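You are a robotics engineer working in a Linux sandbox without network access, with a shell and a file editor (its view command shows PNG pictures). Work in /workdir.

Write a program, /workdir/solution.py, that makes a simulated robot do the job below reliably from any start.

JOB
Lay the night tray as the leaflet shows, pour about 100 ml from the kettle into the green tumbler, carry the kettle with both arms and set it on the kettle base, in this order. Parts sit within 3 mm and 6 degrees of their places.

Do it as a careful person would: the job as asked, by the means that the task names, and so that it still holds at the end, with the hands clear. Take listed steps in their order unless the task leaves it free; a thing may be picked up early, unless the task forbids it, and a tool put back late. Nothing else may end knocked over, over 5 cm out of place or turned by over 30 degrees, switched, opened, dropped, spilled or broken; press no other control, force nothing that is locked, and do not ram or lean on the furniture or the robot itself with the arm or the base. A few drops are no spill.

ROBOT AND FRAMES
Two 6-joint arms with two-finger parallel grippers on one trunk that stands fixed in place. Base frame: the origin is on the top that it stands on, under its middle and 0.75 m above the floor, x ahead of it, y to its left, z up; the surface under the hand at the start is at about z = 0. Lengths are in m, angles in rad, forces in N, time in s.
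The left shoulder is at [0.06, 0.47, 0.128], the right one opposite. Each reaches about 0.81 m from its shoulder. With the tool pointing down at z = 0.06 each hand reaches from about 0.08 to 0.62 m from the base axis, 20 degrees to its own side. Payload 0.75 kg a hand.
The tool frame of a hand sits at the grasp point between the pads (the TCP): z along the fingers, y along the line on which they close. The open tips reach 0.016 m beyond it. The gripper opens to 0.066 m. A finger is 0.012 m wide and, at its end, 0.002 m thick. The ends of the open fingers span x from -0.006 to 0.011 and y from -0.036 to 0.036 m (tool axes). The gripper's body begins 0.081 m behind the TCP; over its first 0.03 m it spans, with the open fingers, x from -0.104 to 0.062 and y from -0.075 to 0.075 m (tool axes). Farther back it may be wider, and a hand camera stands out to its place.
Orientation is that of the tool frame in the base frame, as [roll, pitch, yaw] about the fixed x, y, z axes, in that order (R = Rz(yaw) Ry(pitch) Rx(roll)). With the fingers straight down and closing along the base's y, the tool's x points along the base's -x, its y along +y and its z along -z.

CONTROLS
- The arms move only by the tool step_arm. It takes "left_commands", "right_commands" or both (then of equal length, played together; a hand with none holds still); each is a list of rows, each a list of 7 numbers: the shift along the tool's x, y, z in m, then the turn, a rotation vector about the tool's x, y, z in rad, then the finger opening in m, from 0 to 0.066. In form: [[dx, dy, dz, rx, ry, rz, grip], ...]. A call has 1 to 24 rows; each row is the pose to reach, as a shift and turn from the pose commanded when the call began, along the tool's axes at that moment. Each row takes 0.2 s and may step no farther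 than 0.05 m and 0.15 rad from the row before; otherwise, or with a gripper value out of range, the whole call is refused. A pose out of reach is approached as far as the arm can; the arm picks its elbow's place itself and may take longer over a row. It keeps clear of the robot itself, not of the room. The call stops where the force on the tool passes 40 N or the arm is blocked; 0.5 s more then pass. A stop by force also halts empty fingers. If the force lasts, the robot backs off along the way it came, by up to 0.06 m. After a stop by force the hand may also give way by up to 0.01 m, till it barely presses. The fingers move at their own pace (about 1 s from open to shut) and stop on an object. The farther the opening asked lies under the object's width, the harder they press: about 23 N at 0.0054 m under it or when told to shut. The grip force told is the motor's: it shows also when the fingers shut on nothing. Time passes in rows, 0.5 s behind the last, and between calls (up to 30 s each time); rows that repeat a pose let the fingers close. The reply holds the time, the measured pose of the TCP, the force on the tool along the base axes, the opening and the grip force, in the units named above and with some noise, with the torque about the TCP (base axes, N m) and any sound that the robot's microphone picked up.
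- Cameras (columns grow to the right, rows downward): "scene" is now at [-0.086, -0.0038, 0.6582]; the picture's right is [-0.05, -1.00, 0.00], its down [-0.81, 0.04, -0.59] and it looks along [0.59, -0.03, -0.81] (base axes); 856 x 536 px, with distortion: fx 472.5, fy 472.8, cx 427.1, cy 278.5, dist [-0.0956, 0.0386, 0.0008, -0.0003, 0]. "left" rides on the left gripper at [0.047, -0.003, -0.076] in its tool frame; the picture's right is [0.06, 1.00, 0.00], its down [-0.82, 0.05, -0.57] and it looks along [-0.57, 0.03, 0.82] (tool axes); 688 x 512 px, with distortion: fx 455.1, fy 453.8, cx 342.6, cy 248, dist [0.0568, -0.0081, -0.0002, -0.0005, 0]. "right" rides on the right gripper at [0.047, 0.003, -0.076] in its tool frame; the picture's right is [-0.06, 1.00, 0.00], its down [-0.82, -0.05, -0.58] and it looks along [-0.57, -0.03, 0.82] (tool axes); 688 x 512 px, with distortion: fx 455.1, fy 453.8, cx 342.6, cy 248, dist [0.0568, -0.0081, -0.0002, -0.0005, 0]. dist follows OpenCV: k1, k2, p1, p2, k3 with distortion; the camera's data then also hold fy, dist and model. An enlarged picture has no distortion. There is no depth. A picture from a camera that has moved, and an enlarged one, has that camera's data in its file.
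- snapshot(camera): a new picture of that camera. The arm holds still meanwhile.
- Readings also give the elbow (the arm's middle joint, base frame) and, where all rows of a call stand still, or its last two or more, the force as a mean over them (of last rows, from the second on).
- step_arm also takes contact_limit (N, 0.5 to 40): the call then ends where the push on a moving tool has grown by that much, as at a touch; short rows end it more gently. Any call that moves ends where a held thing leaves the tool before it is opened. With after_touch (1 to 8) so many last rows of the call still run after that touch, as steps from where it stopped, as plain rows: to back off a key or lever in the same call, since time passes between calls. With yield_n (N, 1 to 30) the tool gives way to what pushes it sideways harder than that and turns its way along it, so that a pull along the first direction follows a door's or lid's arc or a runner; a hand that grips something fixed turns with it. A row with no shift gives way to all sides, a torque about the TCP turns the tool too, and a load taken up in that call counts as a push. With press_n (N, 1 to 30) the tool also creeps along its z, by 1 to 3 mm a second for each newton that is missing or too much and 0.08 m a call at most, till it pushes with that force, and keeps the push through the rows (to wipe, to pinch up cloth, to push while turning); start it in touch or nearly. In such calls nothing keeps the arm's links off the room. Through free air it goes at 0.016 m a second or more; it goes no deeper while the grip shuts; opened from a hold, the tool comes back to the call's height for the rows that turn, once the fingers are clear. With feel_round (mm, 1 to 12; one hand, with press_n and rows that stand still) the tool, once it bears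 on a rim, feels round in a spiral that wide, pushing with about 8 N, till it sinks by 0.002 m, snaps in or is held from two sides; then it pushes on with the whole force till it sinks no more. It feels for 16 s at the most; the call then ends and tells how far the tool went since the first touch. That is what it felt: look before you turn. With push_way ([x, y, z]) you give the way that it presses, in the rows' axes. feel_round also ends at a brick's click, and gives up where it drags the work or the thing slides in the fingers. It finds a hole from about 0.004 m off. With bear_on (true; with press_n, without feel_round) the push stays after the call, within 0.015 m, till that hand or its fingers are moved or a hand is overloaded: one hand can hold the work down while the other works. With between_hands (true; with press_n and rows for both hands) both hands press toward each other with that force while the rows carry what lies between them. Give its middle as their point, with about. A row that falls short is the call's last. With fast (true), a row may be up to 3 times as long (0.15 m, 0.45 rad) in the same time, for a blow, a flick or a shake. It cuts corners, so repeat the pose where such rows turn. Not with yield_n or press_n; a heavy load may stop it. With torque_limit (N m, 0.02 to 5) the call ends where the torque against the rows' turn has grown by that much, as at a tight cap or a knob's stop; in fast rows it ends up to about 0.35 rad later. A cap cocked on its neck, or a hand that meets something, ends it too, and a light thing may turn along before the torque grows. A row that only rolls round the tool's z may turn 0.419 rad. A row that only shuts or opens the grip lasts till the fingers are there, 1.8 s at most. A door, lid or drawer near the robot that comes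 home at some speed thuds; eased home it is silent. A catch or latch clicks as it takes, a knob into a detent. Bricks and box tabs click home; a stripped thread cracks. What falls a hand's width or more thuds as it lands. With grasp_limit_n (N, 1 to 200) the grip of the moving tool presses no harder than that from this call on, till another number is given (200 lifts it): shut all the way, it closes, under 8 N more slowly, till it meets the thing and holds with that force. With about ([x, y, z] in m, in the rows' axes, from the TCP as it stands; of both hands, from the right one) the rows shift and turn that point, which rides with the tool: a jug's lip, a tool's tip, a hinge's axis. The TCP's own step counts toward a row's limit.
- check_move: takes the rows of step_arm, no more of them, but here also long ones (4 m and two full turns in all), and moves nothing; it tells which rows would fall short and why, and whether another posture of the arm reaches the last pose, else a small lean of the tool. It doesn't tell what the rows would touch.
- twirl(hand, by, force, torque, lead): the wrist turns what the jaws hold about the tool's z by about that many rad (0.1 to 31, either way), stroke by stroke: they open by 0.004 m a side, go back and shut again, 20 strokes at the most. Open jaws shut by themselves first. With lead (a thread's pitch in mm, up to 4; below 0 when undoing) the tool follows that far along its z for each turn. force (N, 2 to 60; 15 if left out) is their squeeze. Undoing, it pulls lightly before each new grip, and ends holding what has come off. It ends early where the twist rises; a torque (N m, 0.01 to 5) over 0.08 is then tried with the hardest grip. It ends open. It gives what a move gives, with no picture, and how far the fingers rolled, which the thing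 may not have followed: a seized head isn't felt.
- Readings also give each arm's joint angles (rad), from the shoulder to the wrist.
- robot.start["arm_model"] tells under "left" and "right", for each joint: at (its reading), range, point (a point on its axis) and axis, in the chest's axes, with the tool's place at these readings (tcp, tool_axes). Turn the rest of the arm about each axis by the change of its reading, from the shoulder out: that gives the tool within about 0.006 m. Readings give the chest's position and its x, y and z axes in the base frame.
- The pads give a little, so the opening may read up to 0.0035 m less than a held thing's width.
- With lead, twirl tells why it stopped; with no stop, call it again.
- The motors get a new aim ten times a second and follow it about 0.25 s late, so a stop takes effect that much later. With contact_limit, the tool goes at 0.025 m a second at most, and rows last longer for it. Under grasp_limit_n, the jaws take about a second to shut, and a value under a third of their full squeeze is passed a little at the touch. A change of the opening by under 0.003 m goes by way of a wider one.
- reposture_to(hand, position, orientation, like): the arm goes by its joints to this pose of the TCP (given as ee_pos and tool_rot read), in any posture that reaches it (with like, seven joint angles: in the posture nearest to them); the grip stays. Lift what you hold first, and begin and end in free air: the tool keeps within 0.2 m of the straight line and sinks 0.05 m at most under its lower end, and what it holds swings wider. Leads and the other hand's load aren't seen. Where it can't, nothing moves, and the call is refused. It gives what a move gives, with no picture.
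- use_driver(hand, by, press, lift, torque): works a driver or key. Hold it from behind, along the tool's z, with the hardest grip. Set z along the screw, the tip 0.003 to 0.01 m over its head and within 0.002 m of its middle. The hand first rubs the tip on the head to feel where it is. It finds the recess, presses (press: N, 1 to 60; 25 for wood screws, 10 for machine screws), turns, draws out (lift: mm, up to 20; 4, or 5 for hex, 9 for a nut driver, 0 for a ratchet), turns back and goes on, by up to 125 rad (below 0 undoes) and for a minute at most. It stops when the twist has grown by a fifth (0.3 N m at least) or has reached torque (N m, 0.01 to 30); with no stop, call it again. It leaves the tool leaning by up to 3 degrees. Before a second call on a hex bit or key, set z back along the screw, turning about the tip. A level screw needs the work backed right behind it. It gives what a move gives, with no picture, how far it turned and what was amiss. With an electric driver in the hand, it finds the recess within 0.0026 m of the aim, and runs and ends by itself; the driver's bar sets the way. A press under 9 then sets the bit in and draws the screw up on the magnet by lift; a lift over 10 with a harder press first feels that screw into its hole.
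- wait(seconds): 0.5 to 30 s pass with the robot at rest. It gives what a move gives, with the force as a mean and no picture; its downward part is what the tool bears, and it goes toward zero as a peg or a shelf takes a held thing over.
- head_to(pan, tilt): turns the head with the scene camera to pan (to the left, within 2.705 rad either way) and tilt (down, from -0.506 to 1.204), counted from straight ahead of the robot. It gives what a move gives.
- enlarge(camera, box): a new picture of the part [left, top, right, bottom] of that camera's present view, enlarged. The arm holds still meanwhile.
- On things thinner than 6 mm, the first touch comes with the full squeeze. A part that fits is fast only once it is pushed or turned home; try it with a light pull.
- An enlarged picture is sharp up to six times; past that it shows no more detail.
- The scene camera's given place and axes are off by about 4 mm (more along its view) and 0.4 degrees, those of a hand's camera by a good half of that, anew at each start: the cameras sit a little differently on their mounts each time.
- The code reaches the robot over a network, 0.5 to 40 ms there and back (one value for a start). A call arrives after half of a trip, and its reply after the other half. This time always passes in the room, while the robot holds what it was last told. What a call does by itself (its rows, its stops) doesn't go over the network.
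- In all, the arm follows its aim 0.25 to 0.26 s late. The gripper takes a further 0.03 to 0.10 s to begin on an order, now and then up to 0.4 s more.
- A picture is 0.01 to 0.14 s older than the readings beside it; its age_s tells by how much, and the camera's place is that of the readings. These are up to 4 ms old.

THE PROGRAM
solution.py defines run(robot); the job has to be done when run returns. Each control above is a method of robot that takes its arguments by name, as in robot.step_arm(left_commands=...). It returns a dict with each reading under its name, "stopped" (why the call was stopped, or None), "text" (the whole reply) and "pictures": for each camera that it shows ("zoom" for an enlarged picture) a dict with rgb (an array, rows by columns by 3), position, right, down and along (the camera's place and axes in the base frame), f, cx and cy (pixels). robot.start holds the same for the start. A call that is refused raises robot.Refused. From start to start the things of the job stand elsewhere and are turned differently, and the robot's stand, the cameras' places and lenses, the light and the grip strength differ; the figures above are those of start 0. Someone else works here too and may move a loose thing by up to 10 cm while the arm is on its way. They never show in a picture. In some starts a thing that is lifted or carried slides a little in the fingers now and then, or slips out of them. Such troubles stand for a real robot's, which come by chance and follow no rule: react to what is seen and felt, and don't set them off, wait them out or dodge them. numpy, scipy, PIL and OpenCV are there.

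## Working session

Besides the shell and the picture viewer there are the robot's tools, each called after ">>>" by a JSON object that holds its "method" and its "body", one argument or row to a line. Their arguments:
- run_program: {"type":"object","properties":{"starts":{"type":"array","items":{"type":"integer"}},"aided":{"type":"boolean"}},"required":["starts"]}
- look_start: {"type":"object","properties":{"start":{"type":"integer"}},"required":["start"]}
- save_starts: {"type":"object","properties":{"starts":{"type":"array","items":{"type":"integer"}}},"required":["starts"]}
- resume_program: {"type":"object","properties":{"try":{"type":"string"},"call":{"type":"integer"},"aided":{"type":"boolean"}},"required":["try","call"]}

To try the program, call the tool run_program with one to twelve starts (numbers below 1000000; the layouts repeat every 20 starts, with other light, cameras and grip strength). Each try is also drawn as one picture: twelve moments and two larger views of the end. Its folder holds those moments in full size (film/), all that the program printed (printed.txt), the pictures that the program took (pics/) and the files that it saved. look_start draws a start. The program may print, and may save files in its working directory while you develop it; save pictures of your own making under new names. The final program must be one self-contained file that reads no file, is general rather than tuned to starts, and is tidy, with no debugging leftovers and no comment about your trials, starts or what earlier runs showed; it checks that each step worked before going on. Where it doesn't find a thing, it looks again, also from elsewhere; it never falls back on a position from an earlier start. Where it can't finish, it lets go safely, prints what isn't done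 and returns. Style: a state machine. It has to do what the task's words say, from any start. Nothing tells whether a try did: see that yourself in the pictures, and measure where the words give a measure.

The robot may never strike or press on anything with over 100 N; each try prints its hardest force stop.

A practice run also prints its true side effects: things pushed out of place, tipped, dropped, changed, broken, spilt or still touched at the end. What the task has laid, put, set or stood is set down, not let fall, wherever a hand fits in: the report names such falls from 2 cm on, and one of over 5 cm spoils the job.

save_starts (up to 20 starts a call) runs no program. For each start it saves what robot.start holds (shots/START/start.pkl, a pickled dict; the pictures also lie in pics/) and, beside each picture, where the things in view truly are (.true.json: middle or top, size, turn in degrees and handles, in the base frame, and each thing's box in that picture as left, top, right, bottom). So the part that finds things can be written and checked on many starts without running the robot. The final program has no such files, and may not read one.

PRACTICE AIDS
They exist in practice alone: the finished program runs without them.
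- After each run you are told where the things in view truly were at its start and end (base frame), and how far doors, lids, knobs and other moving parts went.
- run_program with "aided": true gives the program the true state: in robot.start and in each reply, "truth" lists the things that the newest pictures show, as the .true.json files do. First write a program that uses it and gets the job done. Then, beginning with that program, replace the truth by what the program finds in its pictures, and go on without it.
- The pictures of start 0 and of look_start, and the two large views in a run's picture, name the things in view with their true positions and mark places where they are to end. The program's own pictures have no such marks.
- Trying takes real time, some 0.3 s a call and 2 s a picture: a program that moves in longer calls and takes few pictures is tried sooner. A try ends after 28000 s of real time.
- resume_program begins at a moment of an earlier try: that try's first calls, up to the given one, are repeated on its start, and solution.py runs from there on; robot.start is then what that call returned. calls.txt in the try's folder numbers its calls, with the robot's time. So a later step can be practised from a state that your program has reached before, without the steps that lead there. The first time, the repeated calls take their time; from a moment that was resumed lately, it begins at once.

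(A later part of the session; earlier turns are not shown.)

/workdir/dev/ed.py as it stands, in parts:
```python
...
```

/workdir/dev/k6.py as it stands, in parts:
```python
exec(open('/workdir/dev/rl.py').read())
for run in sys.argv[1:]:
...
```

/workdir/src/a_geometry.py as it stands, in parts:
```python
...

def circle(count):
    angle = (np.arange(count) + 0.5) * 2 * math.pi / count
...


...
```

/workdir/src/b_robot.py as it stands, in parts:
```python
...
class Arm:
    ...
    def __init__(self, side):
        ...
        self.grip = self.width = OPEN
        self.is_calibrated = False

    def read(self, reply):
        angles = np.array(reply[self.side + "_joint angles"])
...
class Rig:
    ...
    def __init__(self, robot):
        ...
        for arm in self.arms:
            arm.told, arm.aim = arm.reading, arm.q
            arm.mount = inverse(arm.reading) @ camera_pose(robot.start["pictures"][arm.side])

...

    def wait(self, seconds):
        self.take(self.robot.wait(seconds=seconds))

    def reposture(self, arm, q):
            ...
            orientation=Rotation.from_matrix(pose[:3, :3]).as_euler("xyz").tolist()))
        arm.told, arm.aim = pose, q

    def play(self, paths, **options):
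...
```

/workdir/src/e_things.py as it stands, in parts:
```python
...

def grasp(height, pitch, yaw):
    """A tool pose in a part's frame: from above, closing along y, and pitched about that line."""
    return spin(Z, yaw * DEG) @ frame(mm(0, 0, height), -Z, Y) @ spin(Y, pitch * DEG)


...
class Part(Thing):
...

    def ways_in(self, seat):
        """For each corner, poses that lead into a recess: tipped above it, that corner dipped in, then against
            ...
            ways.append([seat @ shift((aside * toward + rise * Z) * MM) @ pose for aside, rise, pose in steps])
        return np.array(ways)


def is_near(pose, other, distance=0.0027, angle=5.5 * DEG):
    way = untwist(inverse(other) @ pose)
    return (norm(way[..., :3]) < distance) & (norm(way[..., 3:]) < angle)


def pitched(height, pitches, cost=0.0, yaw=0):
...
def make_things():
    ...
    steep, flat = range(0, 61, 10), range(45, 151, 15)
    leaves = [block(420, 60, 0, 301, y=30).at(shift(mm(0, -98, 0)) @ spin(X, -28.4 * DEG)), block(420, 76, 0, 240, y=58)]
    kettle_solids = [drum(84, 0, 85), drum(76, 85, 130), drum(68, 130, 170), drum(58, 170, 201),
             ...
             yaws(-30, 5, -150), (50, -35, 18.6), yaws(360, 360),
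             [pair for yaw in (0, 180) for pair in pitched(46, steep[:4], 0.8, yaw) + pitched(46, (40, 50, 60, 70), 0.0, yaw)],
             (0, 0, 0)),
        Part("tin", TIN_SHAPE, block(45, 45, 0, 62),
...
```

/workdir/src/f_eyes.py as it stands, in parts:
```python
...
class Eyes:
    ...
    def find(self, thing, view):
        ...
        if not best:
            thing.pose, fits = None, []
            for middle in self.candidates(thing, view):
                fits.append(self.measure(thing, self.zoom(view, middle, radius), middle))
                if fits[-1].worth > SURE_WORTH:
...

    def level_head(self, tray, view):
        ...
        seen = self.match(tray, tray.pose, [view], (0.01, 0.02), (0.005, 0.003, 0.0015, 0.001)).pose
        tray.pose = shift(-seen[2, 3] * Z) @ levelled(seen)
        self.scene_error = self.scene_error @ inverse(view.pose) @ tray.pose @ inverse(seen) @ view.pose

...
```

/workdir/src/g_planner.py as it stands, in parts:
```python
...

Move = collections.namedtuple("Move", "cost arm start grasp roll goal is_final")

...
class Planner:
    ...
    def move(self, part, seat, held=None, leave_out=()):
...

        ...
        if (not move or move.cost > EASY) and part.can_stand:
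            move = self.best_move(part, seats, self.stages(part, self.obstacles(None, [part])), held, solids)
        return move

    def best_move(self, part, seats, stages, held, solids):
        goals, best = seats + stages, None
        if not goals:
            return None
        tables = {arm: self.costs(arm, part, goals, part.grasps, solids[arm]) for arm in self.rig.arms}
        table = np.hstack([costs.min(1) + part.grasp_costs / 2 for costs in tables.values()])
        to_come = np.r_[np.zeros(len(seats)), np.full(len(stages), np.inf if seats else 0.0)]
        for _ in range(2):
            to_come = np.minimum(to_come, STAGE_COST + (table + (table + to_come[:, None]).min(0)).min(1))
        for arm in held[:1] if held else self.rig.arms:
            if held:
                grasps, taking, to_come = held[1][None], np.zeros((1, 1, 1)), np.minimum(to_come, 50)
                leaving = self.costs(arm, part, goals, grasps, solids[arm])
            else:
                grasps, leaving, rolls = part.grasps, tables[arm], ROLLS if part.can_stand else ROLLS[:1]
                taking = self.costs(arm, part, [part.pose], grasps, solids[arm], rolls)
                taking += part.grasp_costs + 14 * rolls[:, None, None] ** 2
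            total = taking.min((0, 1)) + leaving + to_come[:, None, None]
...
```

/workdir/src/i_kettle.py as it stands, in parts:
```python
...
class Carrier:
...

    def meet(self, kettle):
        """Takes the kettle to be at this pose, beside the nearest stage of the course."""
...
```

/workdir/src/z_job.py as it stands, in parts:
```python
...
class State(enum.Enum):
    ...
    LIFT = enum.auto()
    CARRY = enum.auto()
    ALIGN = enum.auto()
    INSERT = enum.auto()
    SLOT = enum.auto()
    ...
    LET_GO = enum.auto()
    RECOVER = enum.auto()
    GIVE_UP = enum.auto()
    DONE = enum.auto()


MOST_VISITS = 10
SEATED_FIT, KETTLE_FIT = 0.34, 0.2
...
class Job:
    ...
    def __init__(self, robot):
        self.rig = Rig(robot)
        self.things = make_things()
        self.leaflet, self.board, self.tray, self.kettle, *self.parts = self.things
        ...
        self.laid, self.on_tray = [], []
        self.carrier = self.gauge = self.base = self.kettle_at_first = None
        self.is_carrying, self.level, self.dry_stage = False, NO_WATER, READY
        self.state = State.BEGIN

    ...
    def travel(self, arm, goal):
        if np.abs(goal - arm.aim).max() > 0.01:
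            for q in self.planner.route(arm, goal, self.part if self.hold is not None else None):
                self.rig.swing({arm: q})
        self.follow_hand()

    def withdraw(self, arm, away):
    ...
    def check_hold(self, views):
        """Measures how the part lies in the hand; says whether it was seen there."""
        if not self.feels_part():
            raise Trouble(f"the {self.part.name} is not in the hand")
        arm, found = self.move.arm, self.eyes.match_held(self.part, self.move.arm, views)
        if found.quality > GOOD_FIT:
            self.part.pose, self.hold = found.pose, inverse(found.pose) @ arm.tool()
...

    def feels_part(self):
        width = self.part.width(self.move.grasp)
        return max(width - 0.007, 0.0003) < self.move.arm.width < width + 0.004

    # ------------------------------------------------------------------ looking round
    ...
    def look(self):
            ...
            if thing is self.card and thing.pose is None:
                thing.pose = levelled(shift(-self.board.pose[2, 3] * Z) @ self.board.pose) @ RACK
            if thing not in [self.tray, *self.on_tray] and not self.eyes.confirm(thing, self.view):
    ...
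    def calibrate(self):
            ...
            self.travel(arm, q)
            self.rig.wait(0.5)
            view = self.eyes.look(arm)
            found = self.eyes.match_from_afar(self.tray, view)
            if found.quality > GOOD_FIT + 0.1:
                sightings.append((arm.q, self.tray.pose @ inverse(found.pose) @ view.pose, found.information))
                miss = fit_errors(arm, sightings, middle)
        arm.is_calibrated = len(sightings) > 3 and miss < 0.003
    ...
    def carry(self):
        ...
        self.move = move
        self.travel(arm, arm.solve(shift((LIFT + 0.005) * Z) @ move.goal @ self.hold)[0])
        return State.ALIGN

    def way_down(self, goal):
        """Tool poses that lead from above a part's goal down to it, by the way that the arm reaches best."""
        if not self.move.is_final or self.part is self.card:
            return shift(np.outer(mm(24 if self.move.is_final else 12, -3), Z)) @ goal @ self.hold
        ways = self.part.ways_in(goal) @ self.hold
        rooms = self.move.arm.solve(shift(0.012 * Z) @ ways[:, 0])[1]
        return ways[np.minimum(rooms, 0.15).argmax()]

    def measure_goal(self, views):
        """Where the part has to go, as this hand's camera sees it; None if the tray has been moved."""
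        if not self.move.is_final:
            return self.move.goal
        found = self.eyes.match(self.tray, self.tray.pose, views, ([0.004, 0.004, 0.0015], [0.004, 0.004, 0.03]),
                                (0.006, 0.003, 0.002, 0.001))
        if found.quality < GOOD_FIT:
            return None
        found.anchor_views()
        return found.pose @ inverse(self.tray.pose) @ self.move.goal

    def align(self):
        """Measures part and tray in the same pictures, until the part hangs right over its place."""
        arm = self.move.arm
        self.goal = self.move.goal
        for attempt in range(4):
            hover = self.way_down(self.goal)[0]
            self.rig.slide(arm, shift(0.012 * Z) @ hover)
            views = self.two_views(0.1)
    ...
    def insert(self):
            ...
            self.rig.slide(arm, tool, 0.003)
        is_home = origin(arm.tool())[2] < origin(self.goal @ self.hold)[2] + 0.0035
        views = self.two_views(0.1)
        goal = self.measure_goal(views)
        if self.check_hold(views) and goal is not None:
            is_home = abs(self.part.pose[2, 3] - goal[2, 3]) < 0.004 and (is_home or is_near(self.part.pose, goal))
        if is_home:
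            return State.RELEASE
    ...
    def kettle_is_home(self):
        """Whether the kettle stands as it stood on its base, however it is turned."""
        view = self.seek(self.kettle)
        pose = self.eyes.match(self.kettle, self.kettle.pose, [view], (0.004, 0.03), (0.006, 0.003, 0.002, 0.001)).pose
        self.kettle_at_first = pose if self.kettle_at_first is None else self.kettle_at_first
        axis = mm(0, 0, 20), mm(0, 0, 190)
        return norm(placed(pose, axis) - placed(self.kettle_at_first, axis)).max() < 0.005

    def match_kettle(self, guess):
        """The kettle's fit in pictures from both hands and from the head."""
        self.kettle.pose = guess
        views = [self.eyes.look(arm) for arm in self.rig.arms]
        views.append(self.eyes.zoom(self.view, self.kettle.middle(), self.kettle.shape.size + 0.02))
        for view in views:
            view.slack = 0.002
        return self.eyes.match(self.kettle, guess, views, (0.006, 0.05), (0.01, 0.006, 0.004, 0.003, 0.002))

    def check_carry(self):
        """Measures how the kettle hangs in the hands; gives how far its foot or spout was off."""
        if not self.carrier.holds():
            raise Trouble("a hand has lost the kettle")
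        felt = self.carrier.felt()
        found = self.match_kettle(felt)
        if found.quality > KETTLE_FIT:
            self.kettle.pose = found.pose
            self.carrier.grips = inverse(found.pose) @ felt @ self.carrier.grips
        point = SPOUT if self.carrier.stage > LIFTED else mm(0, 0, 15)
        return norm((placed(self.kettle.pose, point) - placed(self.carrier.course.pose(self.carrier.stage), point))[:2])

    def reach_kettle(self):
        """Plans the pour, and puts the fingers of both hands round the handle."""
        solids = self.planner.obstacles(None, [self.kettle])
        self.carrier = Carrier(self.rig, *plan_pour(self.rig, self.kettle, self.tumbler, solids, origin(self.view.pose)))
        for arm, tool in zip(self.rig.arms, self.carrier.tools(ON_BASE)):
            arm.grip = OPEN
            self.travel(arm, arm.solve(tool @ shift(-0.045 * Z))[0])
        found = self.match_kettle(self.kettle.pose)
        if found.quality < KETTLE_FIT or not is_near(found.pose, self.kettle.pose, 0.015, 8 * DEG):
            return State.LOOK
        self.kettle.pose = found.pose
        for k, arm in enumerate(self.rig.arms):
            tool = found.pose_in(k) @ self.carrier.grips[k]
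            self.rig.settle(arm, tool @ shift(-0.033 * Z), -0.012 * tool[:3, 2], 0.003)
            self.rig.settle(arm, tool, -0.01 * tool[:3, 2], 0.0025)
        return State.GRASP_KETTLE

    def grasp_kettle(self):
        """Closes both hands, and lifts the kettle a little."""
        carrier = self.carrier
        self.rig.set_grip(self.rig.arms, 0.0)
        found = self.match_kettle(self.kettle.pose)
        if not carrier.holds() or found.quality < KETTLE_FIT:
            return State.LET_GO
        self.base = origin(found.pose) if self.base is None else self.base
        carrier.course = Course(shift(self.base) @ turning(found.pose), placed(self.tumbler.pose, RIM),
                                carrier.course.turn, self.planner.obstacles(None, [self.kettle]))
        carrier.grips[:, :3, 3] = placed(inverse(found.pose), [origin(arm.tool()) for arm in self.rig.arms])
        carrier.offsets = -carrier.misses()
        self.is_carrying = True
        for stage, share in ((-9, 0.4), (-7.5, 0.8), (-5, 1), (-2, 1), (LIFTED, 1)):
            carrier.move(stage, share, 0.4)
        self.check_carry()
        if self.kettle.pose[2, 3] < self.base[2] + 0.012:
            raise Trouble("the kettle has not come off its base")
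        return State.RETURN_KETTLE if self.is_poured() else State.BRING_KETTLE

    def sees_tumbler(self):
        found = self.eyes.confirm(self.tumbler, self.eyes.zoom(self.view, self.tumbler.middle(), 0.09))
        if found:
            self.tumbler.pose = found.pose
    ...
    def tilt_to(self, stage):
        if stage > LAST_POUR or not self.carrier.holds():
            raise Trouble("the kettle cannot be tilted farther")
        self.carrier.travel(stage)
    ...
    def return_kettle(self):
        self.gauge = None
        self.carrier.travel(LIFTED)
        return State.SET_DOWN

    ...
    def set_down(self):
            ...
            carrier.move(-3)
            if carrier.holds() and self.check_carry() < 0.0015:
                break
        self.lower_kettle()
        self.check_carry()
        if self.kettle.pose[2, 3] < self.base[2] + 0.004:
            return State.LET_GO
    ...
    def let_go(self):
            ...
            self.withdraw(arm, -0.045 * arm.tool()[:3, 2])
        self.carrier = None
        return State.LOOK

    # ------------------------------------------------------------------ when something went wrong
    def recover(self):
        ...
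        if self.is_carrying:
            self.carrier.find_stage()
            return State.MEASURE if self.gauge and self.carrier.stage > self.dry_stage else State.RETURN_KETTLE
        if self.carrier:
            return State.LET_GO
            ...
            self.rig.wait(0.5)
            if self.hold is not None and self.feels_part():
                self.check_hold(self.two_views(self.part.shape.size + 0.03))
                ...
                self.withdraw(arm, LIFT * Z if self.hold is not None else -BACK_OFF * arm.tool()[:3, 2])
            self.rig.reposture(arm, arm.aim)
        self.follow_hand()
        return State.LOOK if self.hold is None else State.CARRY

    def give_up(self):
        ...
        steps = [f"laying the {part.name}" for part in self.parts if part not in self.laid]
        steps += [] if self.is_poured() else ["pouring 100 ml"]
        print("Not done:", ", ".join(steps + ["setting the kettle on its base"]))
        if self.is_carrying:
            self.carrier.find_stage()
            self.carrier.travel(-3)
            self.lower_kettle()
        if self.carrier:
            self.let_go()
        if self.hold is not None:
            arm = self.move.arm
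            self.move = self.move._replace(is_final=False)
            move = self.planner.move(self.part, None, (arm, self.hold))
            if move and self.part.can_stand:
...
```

```bash
cd /workdir && cat > /tmp/e2.py <<'E'
import sys; sys.path.insert(0,'/workdir/dev')
from ed import sub
sub('z_job',
'''    CARRY = enum.auto()
''','''    CARRY = enum.auto()
    HAND_OVER = enum.auto()
''',
'''    RECOVER = enum.auto()
''','''    RECOVER = enum.auto()
    FREE_HAND = enum.auto()
''',
'MOST_VISITS = 10','MOST_VISITS = 12',
'''        self.carrier = self.gauge = self.base = self.kettle_at_first = None
        self.is_carrying, self.level, self.dry_stage = False, NO_WATER, READY
''','''        self.carrier = self.gauge = self.rest = self.kettle_at_first = None
        self.is_carrying, self.level, self.dry_stage = False, NO_WATER, READY
''',
'''            for q in self.planner.route(arm, goal, self.part if self.hold is not None else None):
                self.rig.swing({arm: q})
        self.follow_hand()
''','''            for q in self.planner.route(arm, goal, self.part if self.hold is not None and arm is self.move.arm else None):
                self.rig.swing({arm: q})
        if arm.has_stopped and self.hold is None and not self.is_carrying:
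            with contextlib.suppress(self.rig.robot.Refused):
                self.rig.reposture(arm, goal)
        self.follow_hand()
''',
'''        self.travel(arm, arm.solve(shift((LIFT + 0.005) * Z) @ move.goal @ self.hold)[0])
        return State.ALIGN
''','''        self.travel(arm, arm.solve(shift((LIFT + 0.005) * Z) @ move.goal @ self.hold)[0])
        return State.ALIGN if move.is_final or part.can_stand else State.HAND_OVER

    def hand_over(self):
        """Lets the other hand take the card by its free half."""
        giver, card = self.move.arm, self.part
        self.rig.slide(giver, self.move.goal @ self.hold)
        self.check_hold(self.two_views(card.shape.size + 0.03))
        taking = self.planner.take_over(card, card.pose, self.seat(card), giver)
        if not taking:
            raise Trouble("the other hand cannot take the card")
        taker, tool = taking.arm, card.pose @ taking.grasp
        taker.grip = card.opening(taking.grasp)
        self.travel(taker, taker.solve(tool @ shift(-BACK_OFF * Z))[0])
        self.rig.settle(taker, tool @ shift(-0.04 * Z), -0.012 * tool[:3, 2], 0.002)
        self.rig.settle(taker, tool, -0.01 * tool[:3, 2], 0.0015)
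        self.rig.set_grip([taker], 0.0)
        is_taken, leaving = self.feels_part(taker), taker
        if is_taken:
            self.move, self.hold, leaving = taking, inverse(card.pose) @ taker.tool(), giver
        self.rig.set_grip([leaving], card.opening(taking.grasp))
        self.withdraw(leaving, -BACK_OFF * leaving.tool()[:3, 2])
        self.travel(leaving, parked(leaving))
        return State.LIFT if is_taken else State.CARRY
''',
'''    def feels_part(self):
        width = self.part.width(self.move.grasp)
        return max(width - 0.007, 0.0003) < self.move.arm.width < width + 0.004
''','''    def feels_part(self, arm):
        width = self.part.width(self.move.grasp)
        return max(width - 0.007, 0.0003) < arm.width < width + 0.004
''',
'''        if not self.feels_part():
            raise Trouble(f"the {self.part.name} is not in the hand")
        arm, found = self.move.arm, self.eyes.match_held(self.part, self.move.arm, views)
''','''        arm = self.move.arm
        if not self.feels_part(arm):
            raise Trouble(f"the {self.part.name} is not in the hand")
        found = self.eyes.match_held(self.part, arm, views)
''',
'''        if not self.feels_part():
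            raise Trouble(f"the fingers missed''','''        if not self.feels_part(arm):
            raise Trouble(f"the fingers missed''',
'''self.hold is not None and self.feels_part():''','''self.hold is not None and self.feels_part(arm):''',
'''        is_home = origin(arm.tool())[2] < origin(self.goal @ self.hold)[2] + 0.0035
        views = self.two_views(0.1)
        goal = self.measure_goal(views)
        if self.check_hold(views) and goal is not None:
            is_home = abs(self.part.pose[2, 3] - goal[2, 3]) < 0.004 and (is_home or is_near(self.part.pose, goal))
''','''        height = origin(self.goal @ self.hold)[2] + 0.0035
        if origin(arm.tool())[2] > height and self.move.is_final:
            self.rig.play({arm: arm.solve(self.part.wiggle(self.goal) @ self.hold)[0]})
        is_home = origin(arm.tool())[2] < height
        views = self.two_views(0.1)
        goal = self.measure_goal(views)
        if self.check_hold(views) and goal is not None:
            is_home = self.part.pose[2, 3] < goal[2, 3] + 0.0065 if is_home else is_near(self.part.pose, goal)
''',
'''        """Whether the kettle stands as it stood on its base, however it is turned."""
        view = self.seek(self.kettle)
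        pose = self.eyes.match(self.kettle, self.kettle.pose, [view], (0.004, 0.03), (0.006, 0.003, 0.002, 0.001)).pose
        self.kettle_at_first = pose if self.kettle_at_first is None else self.kettle_at_first
        axis = mm(0, 0, 20), mm(0, 0, 190)
        return norm(placed(pose, axis) - placed(self.kettle_at_first, axis)).max() < 0.005

    def match_kettle(self, guess):
        """The kettle's fit in pictures from both hands and from the head."""
        self.kettle.pose = guess
        views = [self.eyes.look(arm) for arm in self.rig.arms]
        views.append(self.eyes.zoom(self.view, self.kettle.middle(), self.kettle.shape.size + 0.02))
        for view in views:
            view.slack = 0.002
        return self.eyes.match(self.kettle, guess, views, (0.006, 0.05), (0.01, 0.006, 0.004, 0.003, 0.002))
''','''        """Whether the kettle stands where it stood on its base, however it is turned."""
        view = self.seek(self.kettle)
        found = self.eyes.match(self.kettle, standing(self.kettle.pose), [view], self.kettle.looseness,
                                (0.006, 0.003, 0.002, 0.001), retries=8)
        self.kettle_at_first = origin(found.pose) if self.kettle_at_first is None else self.kettle_at_first
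        return found.quality > GOOD_FIT and norm(origin(found.pose) - self.kettle_at_first) < 0.0045

    def match_kettle(self, *guesses):
        """The kettle's best fit in pictures from both hands and from the head."""
        views = [self.eyes.look(arm) for arm in self.rig.arms]
        middles = placed(np.array(guesses), self.kettle.shape.middle)
        radius = self.kettle.shape.size + 0.02 + 0.5 * norm(middles - middles.mean(0)).max()
        views.append(self.eyes.zoom(self.view, middles.mean(0), radius))
        for view in views:
            view.slack = 0.002
        if len(guesses) > 1:
            guesses = search(views[-1], self.kettle.shape, guesses, 0.012)[:10]
        return max((self.eyes.match(self.kettle, guess, views, (0.006, 0.05), (0.01, 0.006, 0.004, 0.003, 0.002))
                    for guess in guesses), key=lambda found: found.quality)
''',
'''        if not self.carrier.holds():
            raise Trouble("a hand has lost the kettle")
        felt = self.carrier.felt()
        found = self.match_kettle(felt)
        if found.quality > KETTLE_FIT:
            self.kettle.pose = found.pose
            self.carrier.grips = inverse(found.pose) @ felt @ self.carrier.grips
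        point = SPOUT if self.carrier.stage > LIFTED else mm(0, 0, 15)
        return norm((placed(self.kettle.pose, point) - placed(self.carrier.course.pose(self.carrier.stage), point))[:2])
''','''        carrier = self.carrier
        self.kettle.pose = carrier.felt()
        found = self.match_kettle(self.kettle.pose)
        if found.quality > KETTLE_FIT:
            self.kettle.pose = found.pose
            carrier.correct(found.pose)
        point = SPOUT if carrier.stage > LIFTED else mm(0, 0, 15)
        return norm((placed(self.kettle.pose, point) - placed(carrier.pose(carrier.stage), point))[:2])
''')
s=open('/workdir/src/z_job.py').read()
a,b=s.index('    def reach_kettle(self):'),s.index('    def sees_tumbler(self):')
s=s[:a]+'''    def reach_kettle(self):
        """Plans the pour, and puts the fingers of the free hands round the handle."""
        kettle = self.kettle
        if not self.carrier:
            self.carrier = Carrier(self.rig, *plan_pour(
                self.rig, kettle, kettle.pose if self.rest is None else self.rest, self.tumbler,
                self.planner.obstacles(None, [kettle]), origin(self.view.pose)))
        carrier = self.carrier
        free = [(self.rig.arms.index(arm), arm) for arm in carrier.free_arms()]
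        carrier.meet(kettle.pose)
        for k, arm in free:
            arm.grip = OPEN
            self.travel(arm, arm.solve(carrier.tools(carrier.stage)[k] @ shift(-0.045 * Z))[0])
        found = self.match_kettle(kettle.pose)
        if found.quality < KETTLE_FIT or not is_near(found.pose, kettle.pose, 0.015, 8 * DEG):
            raise Trouble("the kettle is no longer where it was")
        kettle.pose = found.pose
        for k, arm in free:
            carrier.meet(found.pose_in(k))
            tool = carrier.tools(carrier.stage)[k]
            self.rig.settle(arm, tool @ shift(-0.033 * Z), -0.012 * tool[:3, 2], 0.003)
            self.rig.settle(arm, tool, -0.01 * tool[:3, 2], 0.0025)
        return State.GRASP_KETTLE

    def grasp_kettle(self):
        """Closes the hands, and lifts the kettle onto its course."""
        carrier = self.carrier
        self.rig.set_grip(self.rig.arms, 0.0)
        found = self.match_kettle(self.kettle.pose)
        if carrier.free_arms() or found.quality < KETTLE_FIT:
            raise Trouble("a hand has missed the kettle's handle")
        if self.rest is None:
            self.rest = found.pose
            carrier.course = Course(self.rest, placed(self.tumbler.pose, RIM), carrier.course.turn,
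                                    self.planner.obstacles(None, [self.kettle]))
        self.is_carrying = True
        carrier.take_up(found.pose)
        self.check_carry()
        if self.kettle.pose[2, 3] < self.rest[2, 3] + 0.012:
            raise Trouble("the kettle has not come off its base")
        return State.MEASURE if self.gauge else State.RETURN_KETTLE if self.is_poured() else State.BRING_KETTLE

'''+s[b:]
open('/workdir/src/z_job.py','w').write(s)
sub('z_job',
'''        if stage > LAST_POUR or not self.carrier.holds():
''','''        if stage > LAST_POUR:
''',
'''        self.gauge = None
        self.carrier.travel(LIFTED)
''','''        """Rights the kettle and carries it back; on the way it looks how far it has slid in the hands."""
        self.gauge = None
        self.carrier.travel(min(self.carrier.stage, READY / 2))
        self.check_carry()
        self.carrier.travel(LIFTED)
''',
'''            if carrier.holds() and self.check_carry() < 0.0015:
''','''            if self.check_carry() < 0.0015:
''',
'''self.kettle.pose[2, 3] < self.base[2] + 0.004:''','''self.kettle.pose[2, 3] < self.rest[2, 3] + 0.005:''',
'''        self.carrier = None
        return State.LOOK
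''','''        self.carrier = self.gauge = None
        return State.LOOK
''',
'''            self.carrier.find_stage()
            return State.MEASURE if self.gauge and self.carrier.stage > self.dry_stage else State.RETURN_KETTLE
''','''            self.rig.wait(0.5)
            self.carrier.find_stage()
            if self.carrier.free_arms():
                return State.FREE_HAND
            return State.MEASURE if self.gauge and self.carrier.stage > self.dry_stage else State.RETURN_KETTLE
''',
'''            self.rig.reposture(arm, arm.aim)
        self.follow_hand()
        return State.LOOK if self.hold is None else State.CARRY
''','''            if self.hold is not None and arm.has_stopped:
                with contextlib.suppress(self.rig.robot.Refused):
                    self.rig.reposture(arm, arm.aim)
            self.part.distrust(self.move.grasp)
        self.follow_hand()
        return State.LOOK if self.hold is None else State.CARRY

    def free_hand(self):
        """Takes a hand that has lost the kettle away from it, and finds how the kettle now hangs in the other."""
        free = self.carrier.free_arms()
        if len(free) > 1:
            return State.LET_GO
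        for arm in free:
            arm.load = np.zeros(3)
            self.withdraw(arm, -0.045 * arm.tool()[:3, 2])
        self.rig.set_grip(free, OPEN)
        found = self.match_kettle(*self.carrier.swings())
        if found.quality < KETTLE_FIT:
            raise Trouble("the kettle is not to be made out")
        self.kettle.pose = found.pose
        return State.REACH_KETTLE
''',
'''        steps += [] if self.is_poured() else ["pouring 100 ml"]
        print("Not done:", ", ".join(steps + ["setting the kettle on its base"]))
        if self.is_carrying:
            self.carrier.find_stage()
            self.carrier.travel(-3)
            self.lower_kettle()
        if self.carrier:
''','''        steps += [] if self.is_poured() else ["pouring 100 ml"]
        print("Not done:", ", ".join(steps + ["carrying the kettle and setting it on its base"]))
        if self.is_carrying:
            with contextlib.suppress(Trouble):
                free = self.carrier.free_arms()
                if not free:
                    self.carrier.travel(-3)
                    self.lower_kettle()
                elif len(free) == 1:
                    arm = self.rig.other(*free)
                    self.rig.slide(arm, shift(-arm.tool()[2, 3] * Z) @ arm.tool(), 0.004, contact_limit=15)
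        if self.carrier:
''')
sub('i_kettle','''    def meet(self, kettle):''','''    def find_stage(self):
        """After a stop: takes the stage that is nearest to where the hands are."""
        hands = [origin(arm.tool()) for arm in self.rig.arms]
        self.astray = np.eye(4)
        self.stage = min(range(ON_BASE, LAST_POUR), key=lambda stage: norm(origin(self.tools(stage)) - hands).sum())

    def swings(self):
        """The poses that the kettle may have swung to about the one hand that still holds it."""
        arm = self.rig.other(*self.free_arms())
        turns = combined(combined(yaws(31, 10, -30), spin(X, np.array([-10, 0, 10]) * DEG)),
                         spin(Y, -np.arange(0, 100, 6) * DEG))
        facing = turning(levelled(self.pose(min(self.stage, READY))))
        return shift(origin(arm.tool())) @ facing @ turns @ shift(-origin(self.grips[self.rig.arms.index(arm)]))

    def meet(self, kettle):''')
sub('b_robot','''        self.is_calibrated = False
''','''        self.is_calibrated = False
        self.has_stopped = False  # if so, what it was last told is only roughly known
''',
'''        arm.told, arm.aim = pose, q
''','''        arm.told, arm.aim, arm.has_stopped = pose, q, False
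''',
'''                    arm.told, arm.aim = arm.reading, arm.q
                raise''','''                    arm.told, arm.aim, arm.has_stopped = arm.reading, arm.q, True
                raise''',
'''    def wait(self, seconds):''','''    def other(self, arm):
        return self.left if arm is self.right else self.right

    def wait(self, seconds):''')
sub('a_geometry','''def circle(count):''','''def standing(pose):
    """The pose set upright on the desk."""
    return shift(-pose[2, 3] * Z) @ levelled(pose)


def circle(count):''')
sub('z_job','levelled(shift(-self.board.pose[2, 3] * Z) @ self.board.pose) @ RACK','standing(self.board.pose) @ RACK')
sub('f_eyes','shift(-seen[2, 3] * Z) @ levelled(seen)','standing(seen)',
'''            thing.pose, fits = None, []
            for middle in self.candidates(thing, view):
''','''            last, thing.pose, fits = [] if thing.pose is None else [thing.middle()], None, []
            for middle in last + self.candidates(thing, view):
''')
sub('e_things','''def grasp(height, pitch, yaw):
    """A tool pose in a part's frame: from above, closing along y, and pitched about that line."""
    return spin(Z, yaw * DEG) @ frame(mm(0, 0, height), -Z, Y) @ spin(Y, pitch * DEG)
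''','''def grasp(height, pitch, yaw, aside=0):
    """A tool pose in a part's frame: from above, closing along y, and pitched about that line."""
    return spin(Z, yaw * DEG) @ frame(mm(aside, 0, height), -Z, Y) @ spin(Y, pitch * DEG)
''',
'''    def ways_in(self, seat):''','''    def distrust(self, grasp):
        """Makes a grasp that has led to trouble dearer than its like."""
        self.grasp_costs = self.grasp_costs + is_near(self.grasps, grasp, 0.01, 8 * DEG)

    def half(self, side, pose):
        """This part at a pose, with only the grasps toward one end (side 1 or -1)."""
        half, chosen = copy.copy(self), side * self.grasps[:, 0, 3] > 0.01
        half.pose, half.grasps, half.grasp_costs = pose, self.grasps[chosen], self.grasp_costs[chosen]
        return half

    def ways_in(self, seat):''',
'''        return np.array(ways)
''','''        return np.array(ways)

    @staticmethod
    def wiggle(seat):
        """Poses that work a part home which has caught in its recess."""
        steps = [(0.002 * way, angle) for way in circle(4) for angle in (2.5, 2.5, -2.5, -2.5)] + [(0 * X, 0)]
        return np.array([seat @ shift(aside - 0.001 * Z) @ spin(Z, angle * DEG) for aside, angle in steps])
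''',
'''             [pair for yaw in (0, 180) for pair in pitched(46, steep[:4], 0.8, yaw) + pitched(46, (40, 50, 60, 70), 0.0, yaw)],
             (0, 0, 0)),''','''             card_grasps, (0, 0, 0)),''',
'''    leaves = [''','''    card_grasps = [pair for yaw in (0, 180) for pair in pitched(46, steep[:4], 0.8, yaw) + pitched(46, range(40, 71, 10), 0, yaw)]
    card_grasps += [(0.5, grasp(46, -side * pitch, yaw, 19 * side))
                    for yaw in (0, 180) for side in (-1, 1) for pitch in range(30, 71, 10)]
    leaves = [''')
sub('g_planner','''Move = collections''','''MEETING_POSES = shift([(x, y, 0.1) for x in (0.25, 0.32) for y in (-0.08, 0, 0.08)]) @ spin(Z, -math.pi / 2)

Move = collections''',
'''            move = self.best_move(part, seats, self.stages(part, self.obstacles(None, [part])), held, solids)
        return move
''','''            move = self.best_move(part, seats, self.stages(part, self.obstacles(None, [part])), held, solids)
        elif seats and not move:
            move = self.pass_on(part, seat, held, solids)
        return move

    def pass_on(self, card, seat, held, solids):
        """The move by which one hand brings the card to where the other can take it over, or None."""
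        plans = []
        for giver, pose in itertools.product(held[:1] if held else self.rig.arms, MEETING_POSES):
            giving = self.best_move(card.half(giver.sign, card.pose), [], [pose], held, {giver: solids[giver]})
            taking = self.take_over(card, pose, seat, giver)
            if giving and taking and giver.sign * giving.grasp[0, 3] > 0.01:
                plans.append(giving._replace(cost=giving.cost + STAGE_COST + taking.cost))
        return min(plans, key=lambda move: move.cost, default=None)

    def take_over(self, card, pose, seat, giver):
        """The other hand's move from the card's free half to its seat, or None."""
        taker = self.rig.other(giver)
        return self.best_move(card.half(taker.sign, pose), [seat], [], None, {taker: self.obstacles(None, [card])})
''',
'''        tables = {arm: self.costs(arm, part, goals, part.grasps, solids[arm]) for arm in self.rig.arms}
''','''        tables = {arm: self.costs(arm, part, goals, part.grasps, solids[arm]) for arm in solids}
''',
'''        for arm in held[:1] if held else self.rig.arms:
            if held:''','''        for arm in held[:1] if held else solids:
            if held:''',
'''    def best_move(self, part, seats, stages, held, solids):
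''','''    def best_move(self, part, seats, stages, held, solids):
        """The first move of the cheapest way to a seat; solids holds the obstacles for each arm that may help."""
''')
E
python /tmp/e2.py; sed -n 1,22p src/a_geometry.py; sed -n 118,128p src/a_geometry.py; cat dev/t8.py
```

```text
"""Lay the night tray, pour 100 ml into its tumbler and set the kettle back with both arms.

Poses are 4 x 4 matrices in the base frame, and most geometry takes whole arrays of them.
"""
import collections
import contextlib
import enum
import functools
import itertools
import math

import cv2
import numpy as np
from scipy.ndimage import median_filter
from scipy.sparse.csgraph import dijkstra
from scipy.spatial.transform import Rotation

MM = 1e-3
DEG = math.pi / 180
X, Y, Z = np.eye(3)




def lean(pose):
    return np.arccos(np.clip(pose[..., 2, 2], -1, 1))


def levelled(pose):
    """The pose turned the short way until its z points up."""
    return shift(origin(pose)) @ spin(unit(np.cross(pose[..., :3, 2], Z)), lean(pose)) @ turning(pose)


# planner on the 20 layouts, with true poses
from lib import *
from t3 import NAMES
FOUND=pickle.load(open('dev/t3.pkl','rb'))
def world(k):
    rig=Rig(Fake(k));things=make_things()
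    for a in rig.arms:a.q=a.aim=parked(a)
    T=truth(k)
    for t in things:
        if k+20 in FOUND:t.pose=FOUND[k+20][t.name];continue
        K=np.array(T['kettle base']['centre'])*[1,1,0];n=NAMES[t.name]
        if t.name=='kettle':t.pose=shift(K)@spin(Z,-93*DEG)
        elif t.name=='leaflet':t.pose=shift(K+[.029,-.56,0])@spin(Z,-90*DEG)
        elif t.name=='board':t.pose=shift(K+[-.218,-.42,0])@spin(Z,-90*DEG)
        else:t.pose=flat(T[n],T[n]['foot_top_z'][0])
    return rig,things
if __name__=='__main__':
  for k in [int(a) for a in sys.argv[1:]] or range(20):
    rig,things=world(k);P=Planner(rig,things);tray=things[2];line=str(k);t0=time.time()
    for a in rig.arms:
        try:line+=f' v{len(viewpoints(a,P,tray.middle()))}'
        except Trouble as e:line+=str(e)
    for part in things[4:]:
        line+=' |'+part.name[:4]
        wanted=part
        for step in range(6):
            part,m=P.next_move(wanted,tray.pose@wanted.place,things[things.index(wanted)+1:])
            if part is not wanted:line+=' ['+part.name[:3]+']'
            if not m:line+=' NONE';part.pose=tray.pose@part.place;break
            a=m.arm;part.pose=m.start;T0=m.start@m.grasp@m.roll;T1=m.goal@m.grasp
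            try:
                n=[];a.width=OPEN
                n=[len(P.route(a,a.solve(T0@shift(-BACK_OFF*Z))[0]))]
                a.q=a.aim=a.solve(shift(LIFT*Z)@T0)[0];part.pose=shift(LIFT*Z)@part.pose;a.width=part.width(m.grasp)
                n.append(len(P.route(a,a.solve(shift(.045*Z)@T1)[0],part)));part.pose=m.goal;a.width=part.opening(m.grasp)
                a.q=a.aim=a.solve(T1@shift(-BACK_OFF*Z))[0];n.append(len(P.route(a,parked(a))))
            except Trouble as e:n.append('X')
            part.pose=m.goal;a.q=a.aim=parked(a)
            line+=f" {a.side[0]}{m.cost:.1f}({180-lean(T0)/DEG:.0f}{'R' if m.roll[1,1]<.999 else ''},{180-lean(T1)/DEG:.0f}{'L' if lean(m.goal)>1 else ''};{''.join(map(str,n))})"
            if m.is_final:break
    print(line,round(time.time()-t0),flush=True)
```

```bash
cd /workdir && wc -l src/*.py && cat dev/build.sh && ls dev runs | head -150
```

```text
   194 src/a_geometry.py
   272 src/b_robot.py
   133 src/c_shapes.py
   198 src/d_vision.py
   156 src/e_things.py
   218 src/f_eyes.py
   170 src/g_planner.py
    48 src/h_calibration.py
   212 src/i_kettle.py
    45 src/j_water.py
   625 src/z_job.py
  2271 total
#!/bin/bash
# build.sh           -> final program
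# build.sh trace [state.pkl] [extra.py] -> with logging (and resuming from a saved state)
cd /workdir
cat src/*.py > solution.py
if [ "$1" = trace ]; then
  cat dev/trace.py >> solution.py
  [ -n "$2" ] && echo "RESUME = '$(realpath $2)'" >> solution.py
  [ -n "$3" ] && cat $3 >> solution.py
fi
python -c "compile(open('solution.py').read(),'s','exec')"
dev:
base.py
build.sh
c1.py
c2.py
c3.py
c4.py
c5.py
cal.pkl
cal9.py
cam006.pkl
crop.py
dbg.py
dry.py
e1.py
e2.py
e3.py
e4.py
e5.py
e6.py
e7.py
ed.py
k1.py
k2.py
k3.py
k4.py
k5.py
k6.py
kt.sh
lib.py
old_kettle.py
ov.py
rl.py
show.py
t1.pkl
t1.py
t10.py
t2.py
t3.pkl
t3.py
t4.py
t5.py
t6.py
t7.py
t8.py
t9.py
tr.sh
trace.py
u1.py
u10.py
u11.py
u2.py
u3.py
u4.py
u5.py
u6.py
u7.py
u8.py
u9.py
vis.py
w1.py
w2.py

runs:
002_start0
003_start0
004_start29
004_start9
005_start9
006_start9
007_start29
007_start9
008_start9
009_start9
010_start9
011_start20
011_start21
011_start22
011_start23
011_start24
011_start25
011_start26
011_start27
011_start28
011_start30
011_start31
011_start32
012_start33
012_start35
012_start36
012_start37
012_start39
013_start49
014_start41
014_start42
014_start49
014_start57
015_start40
015_start43
015_start45
015_start48
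015_start49
015_start52
016_start60
016_start61
016_start62
016_start63
016_start64
016_start67
016_start68
016_start73
016_start74
016_start76
016_start77
016_start79
017_start77
```

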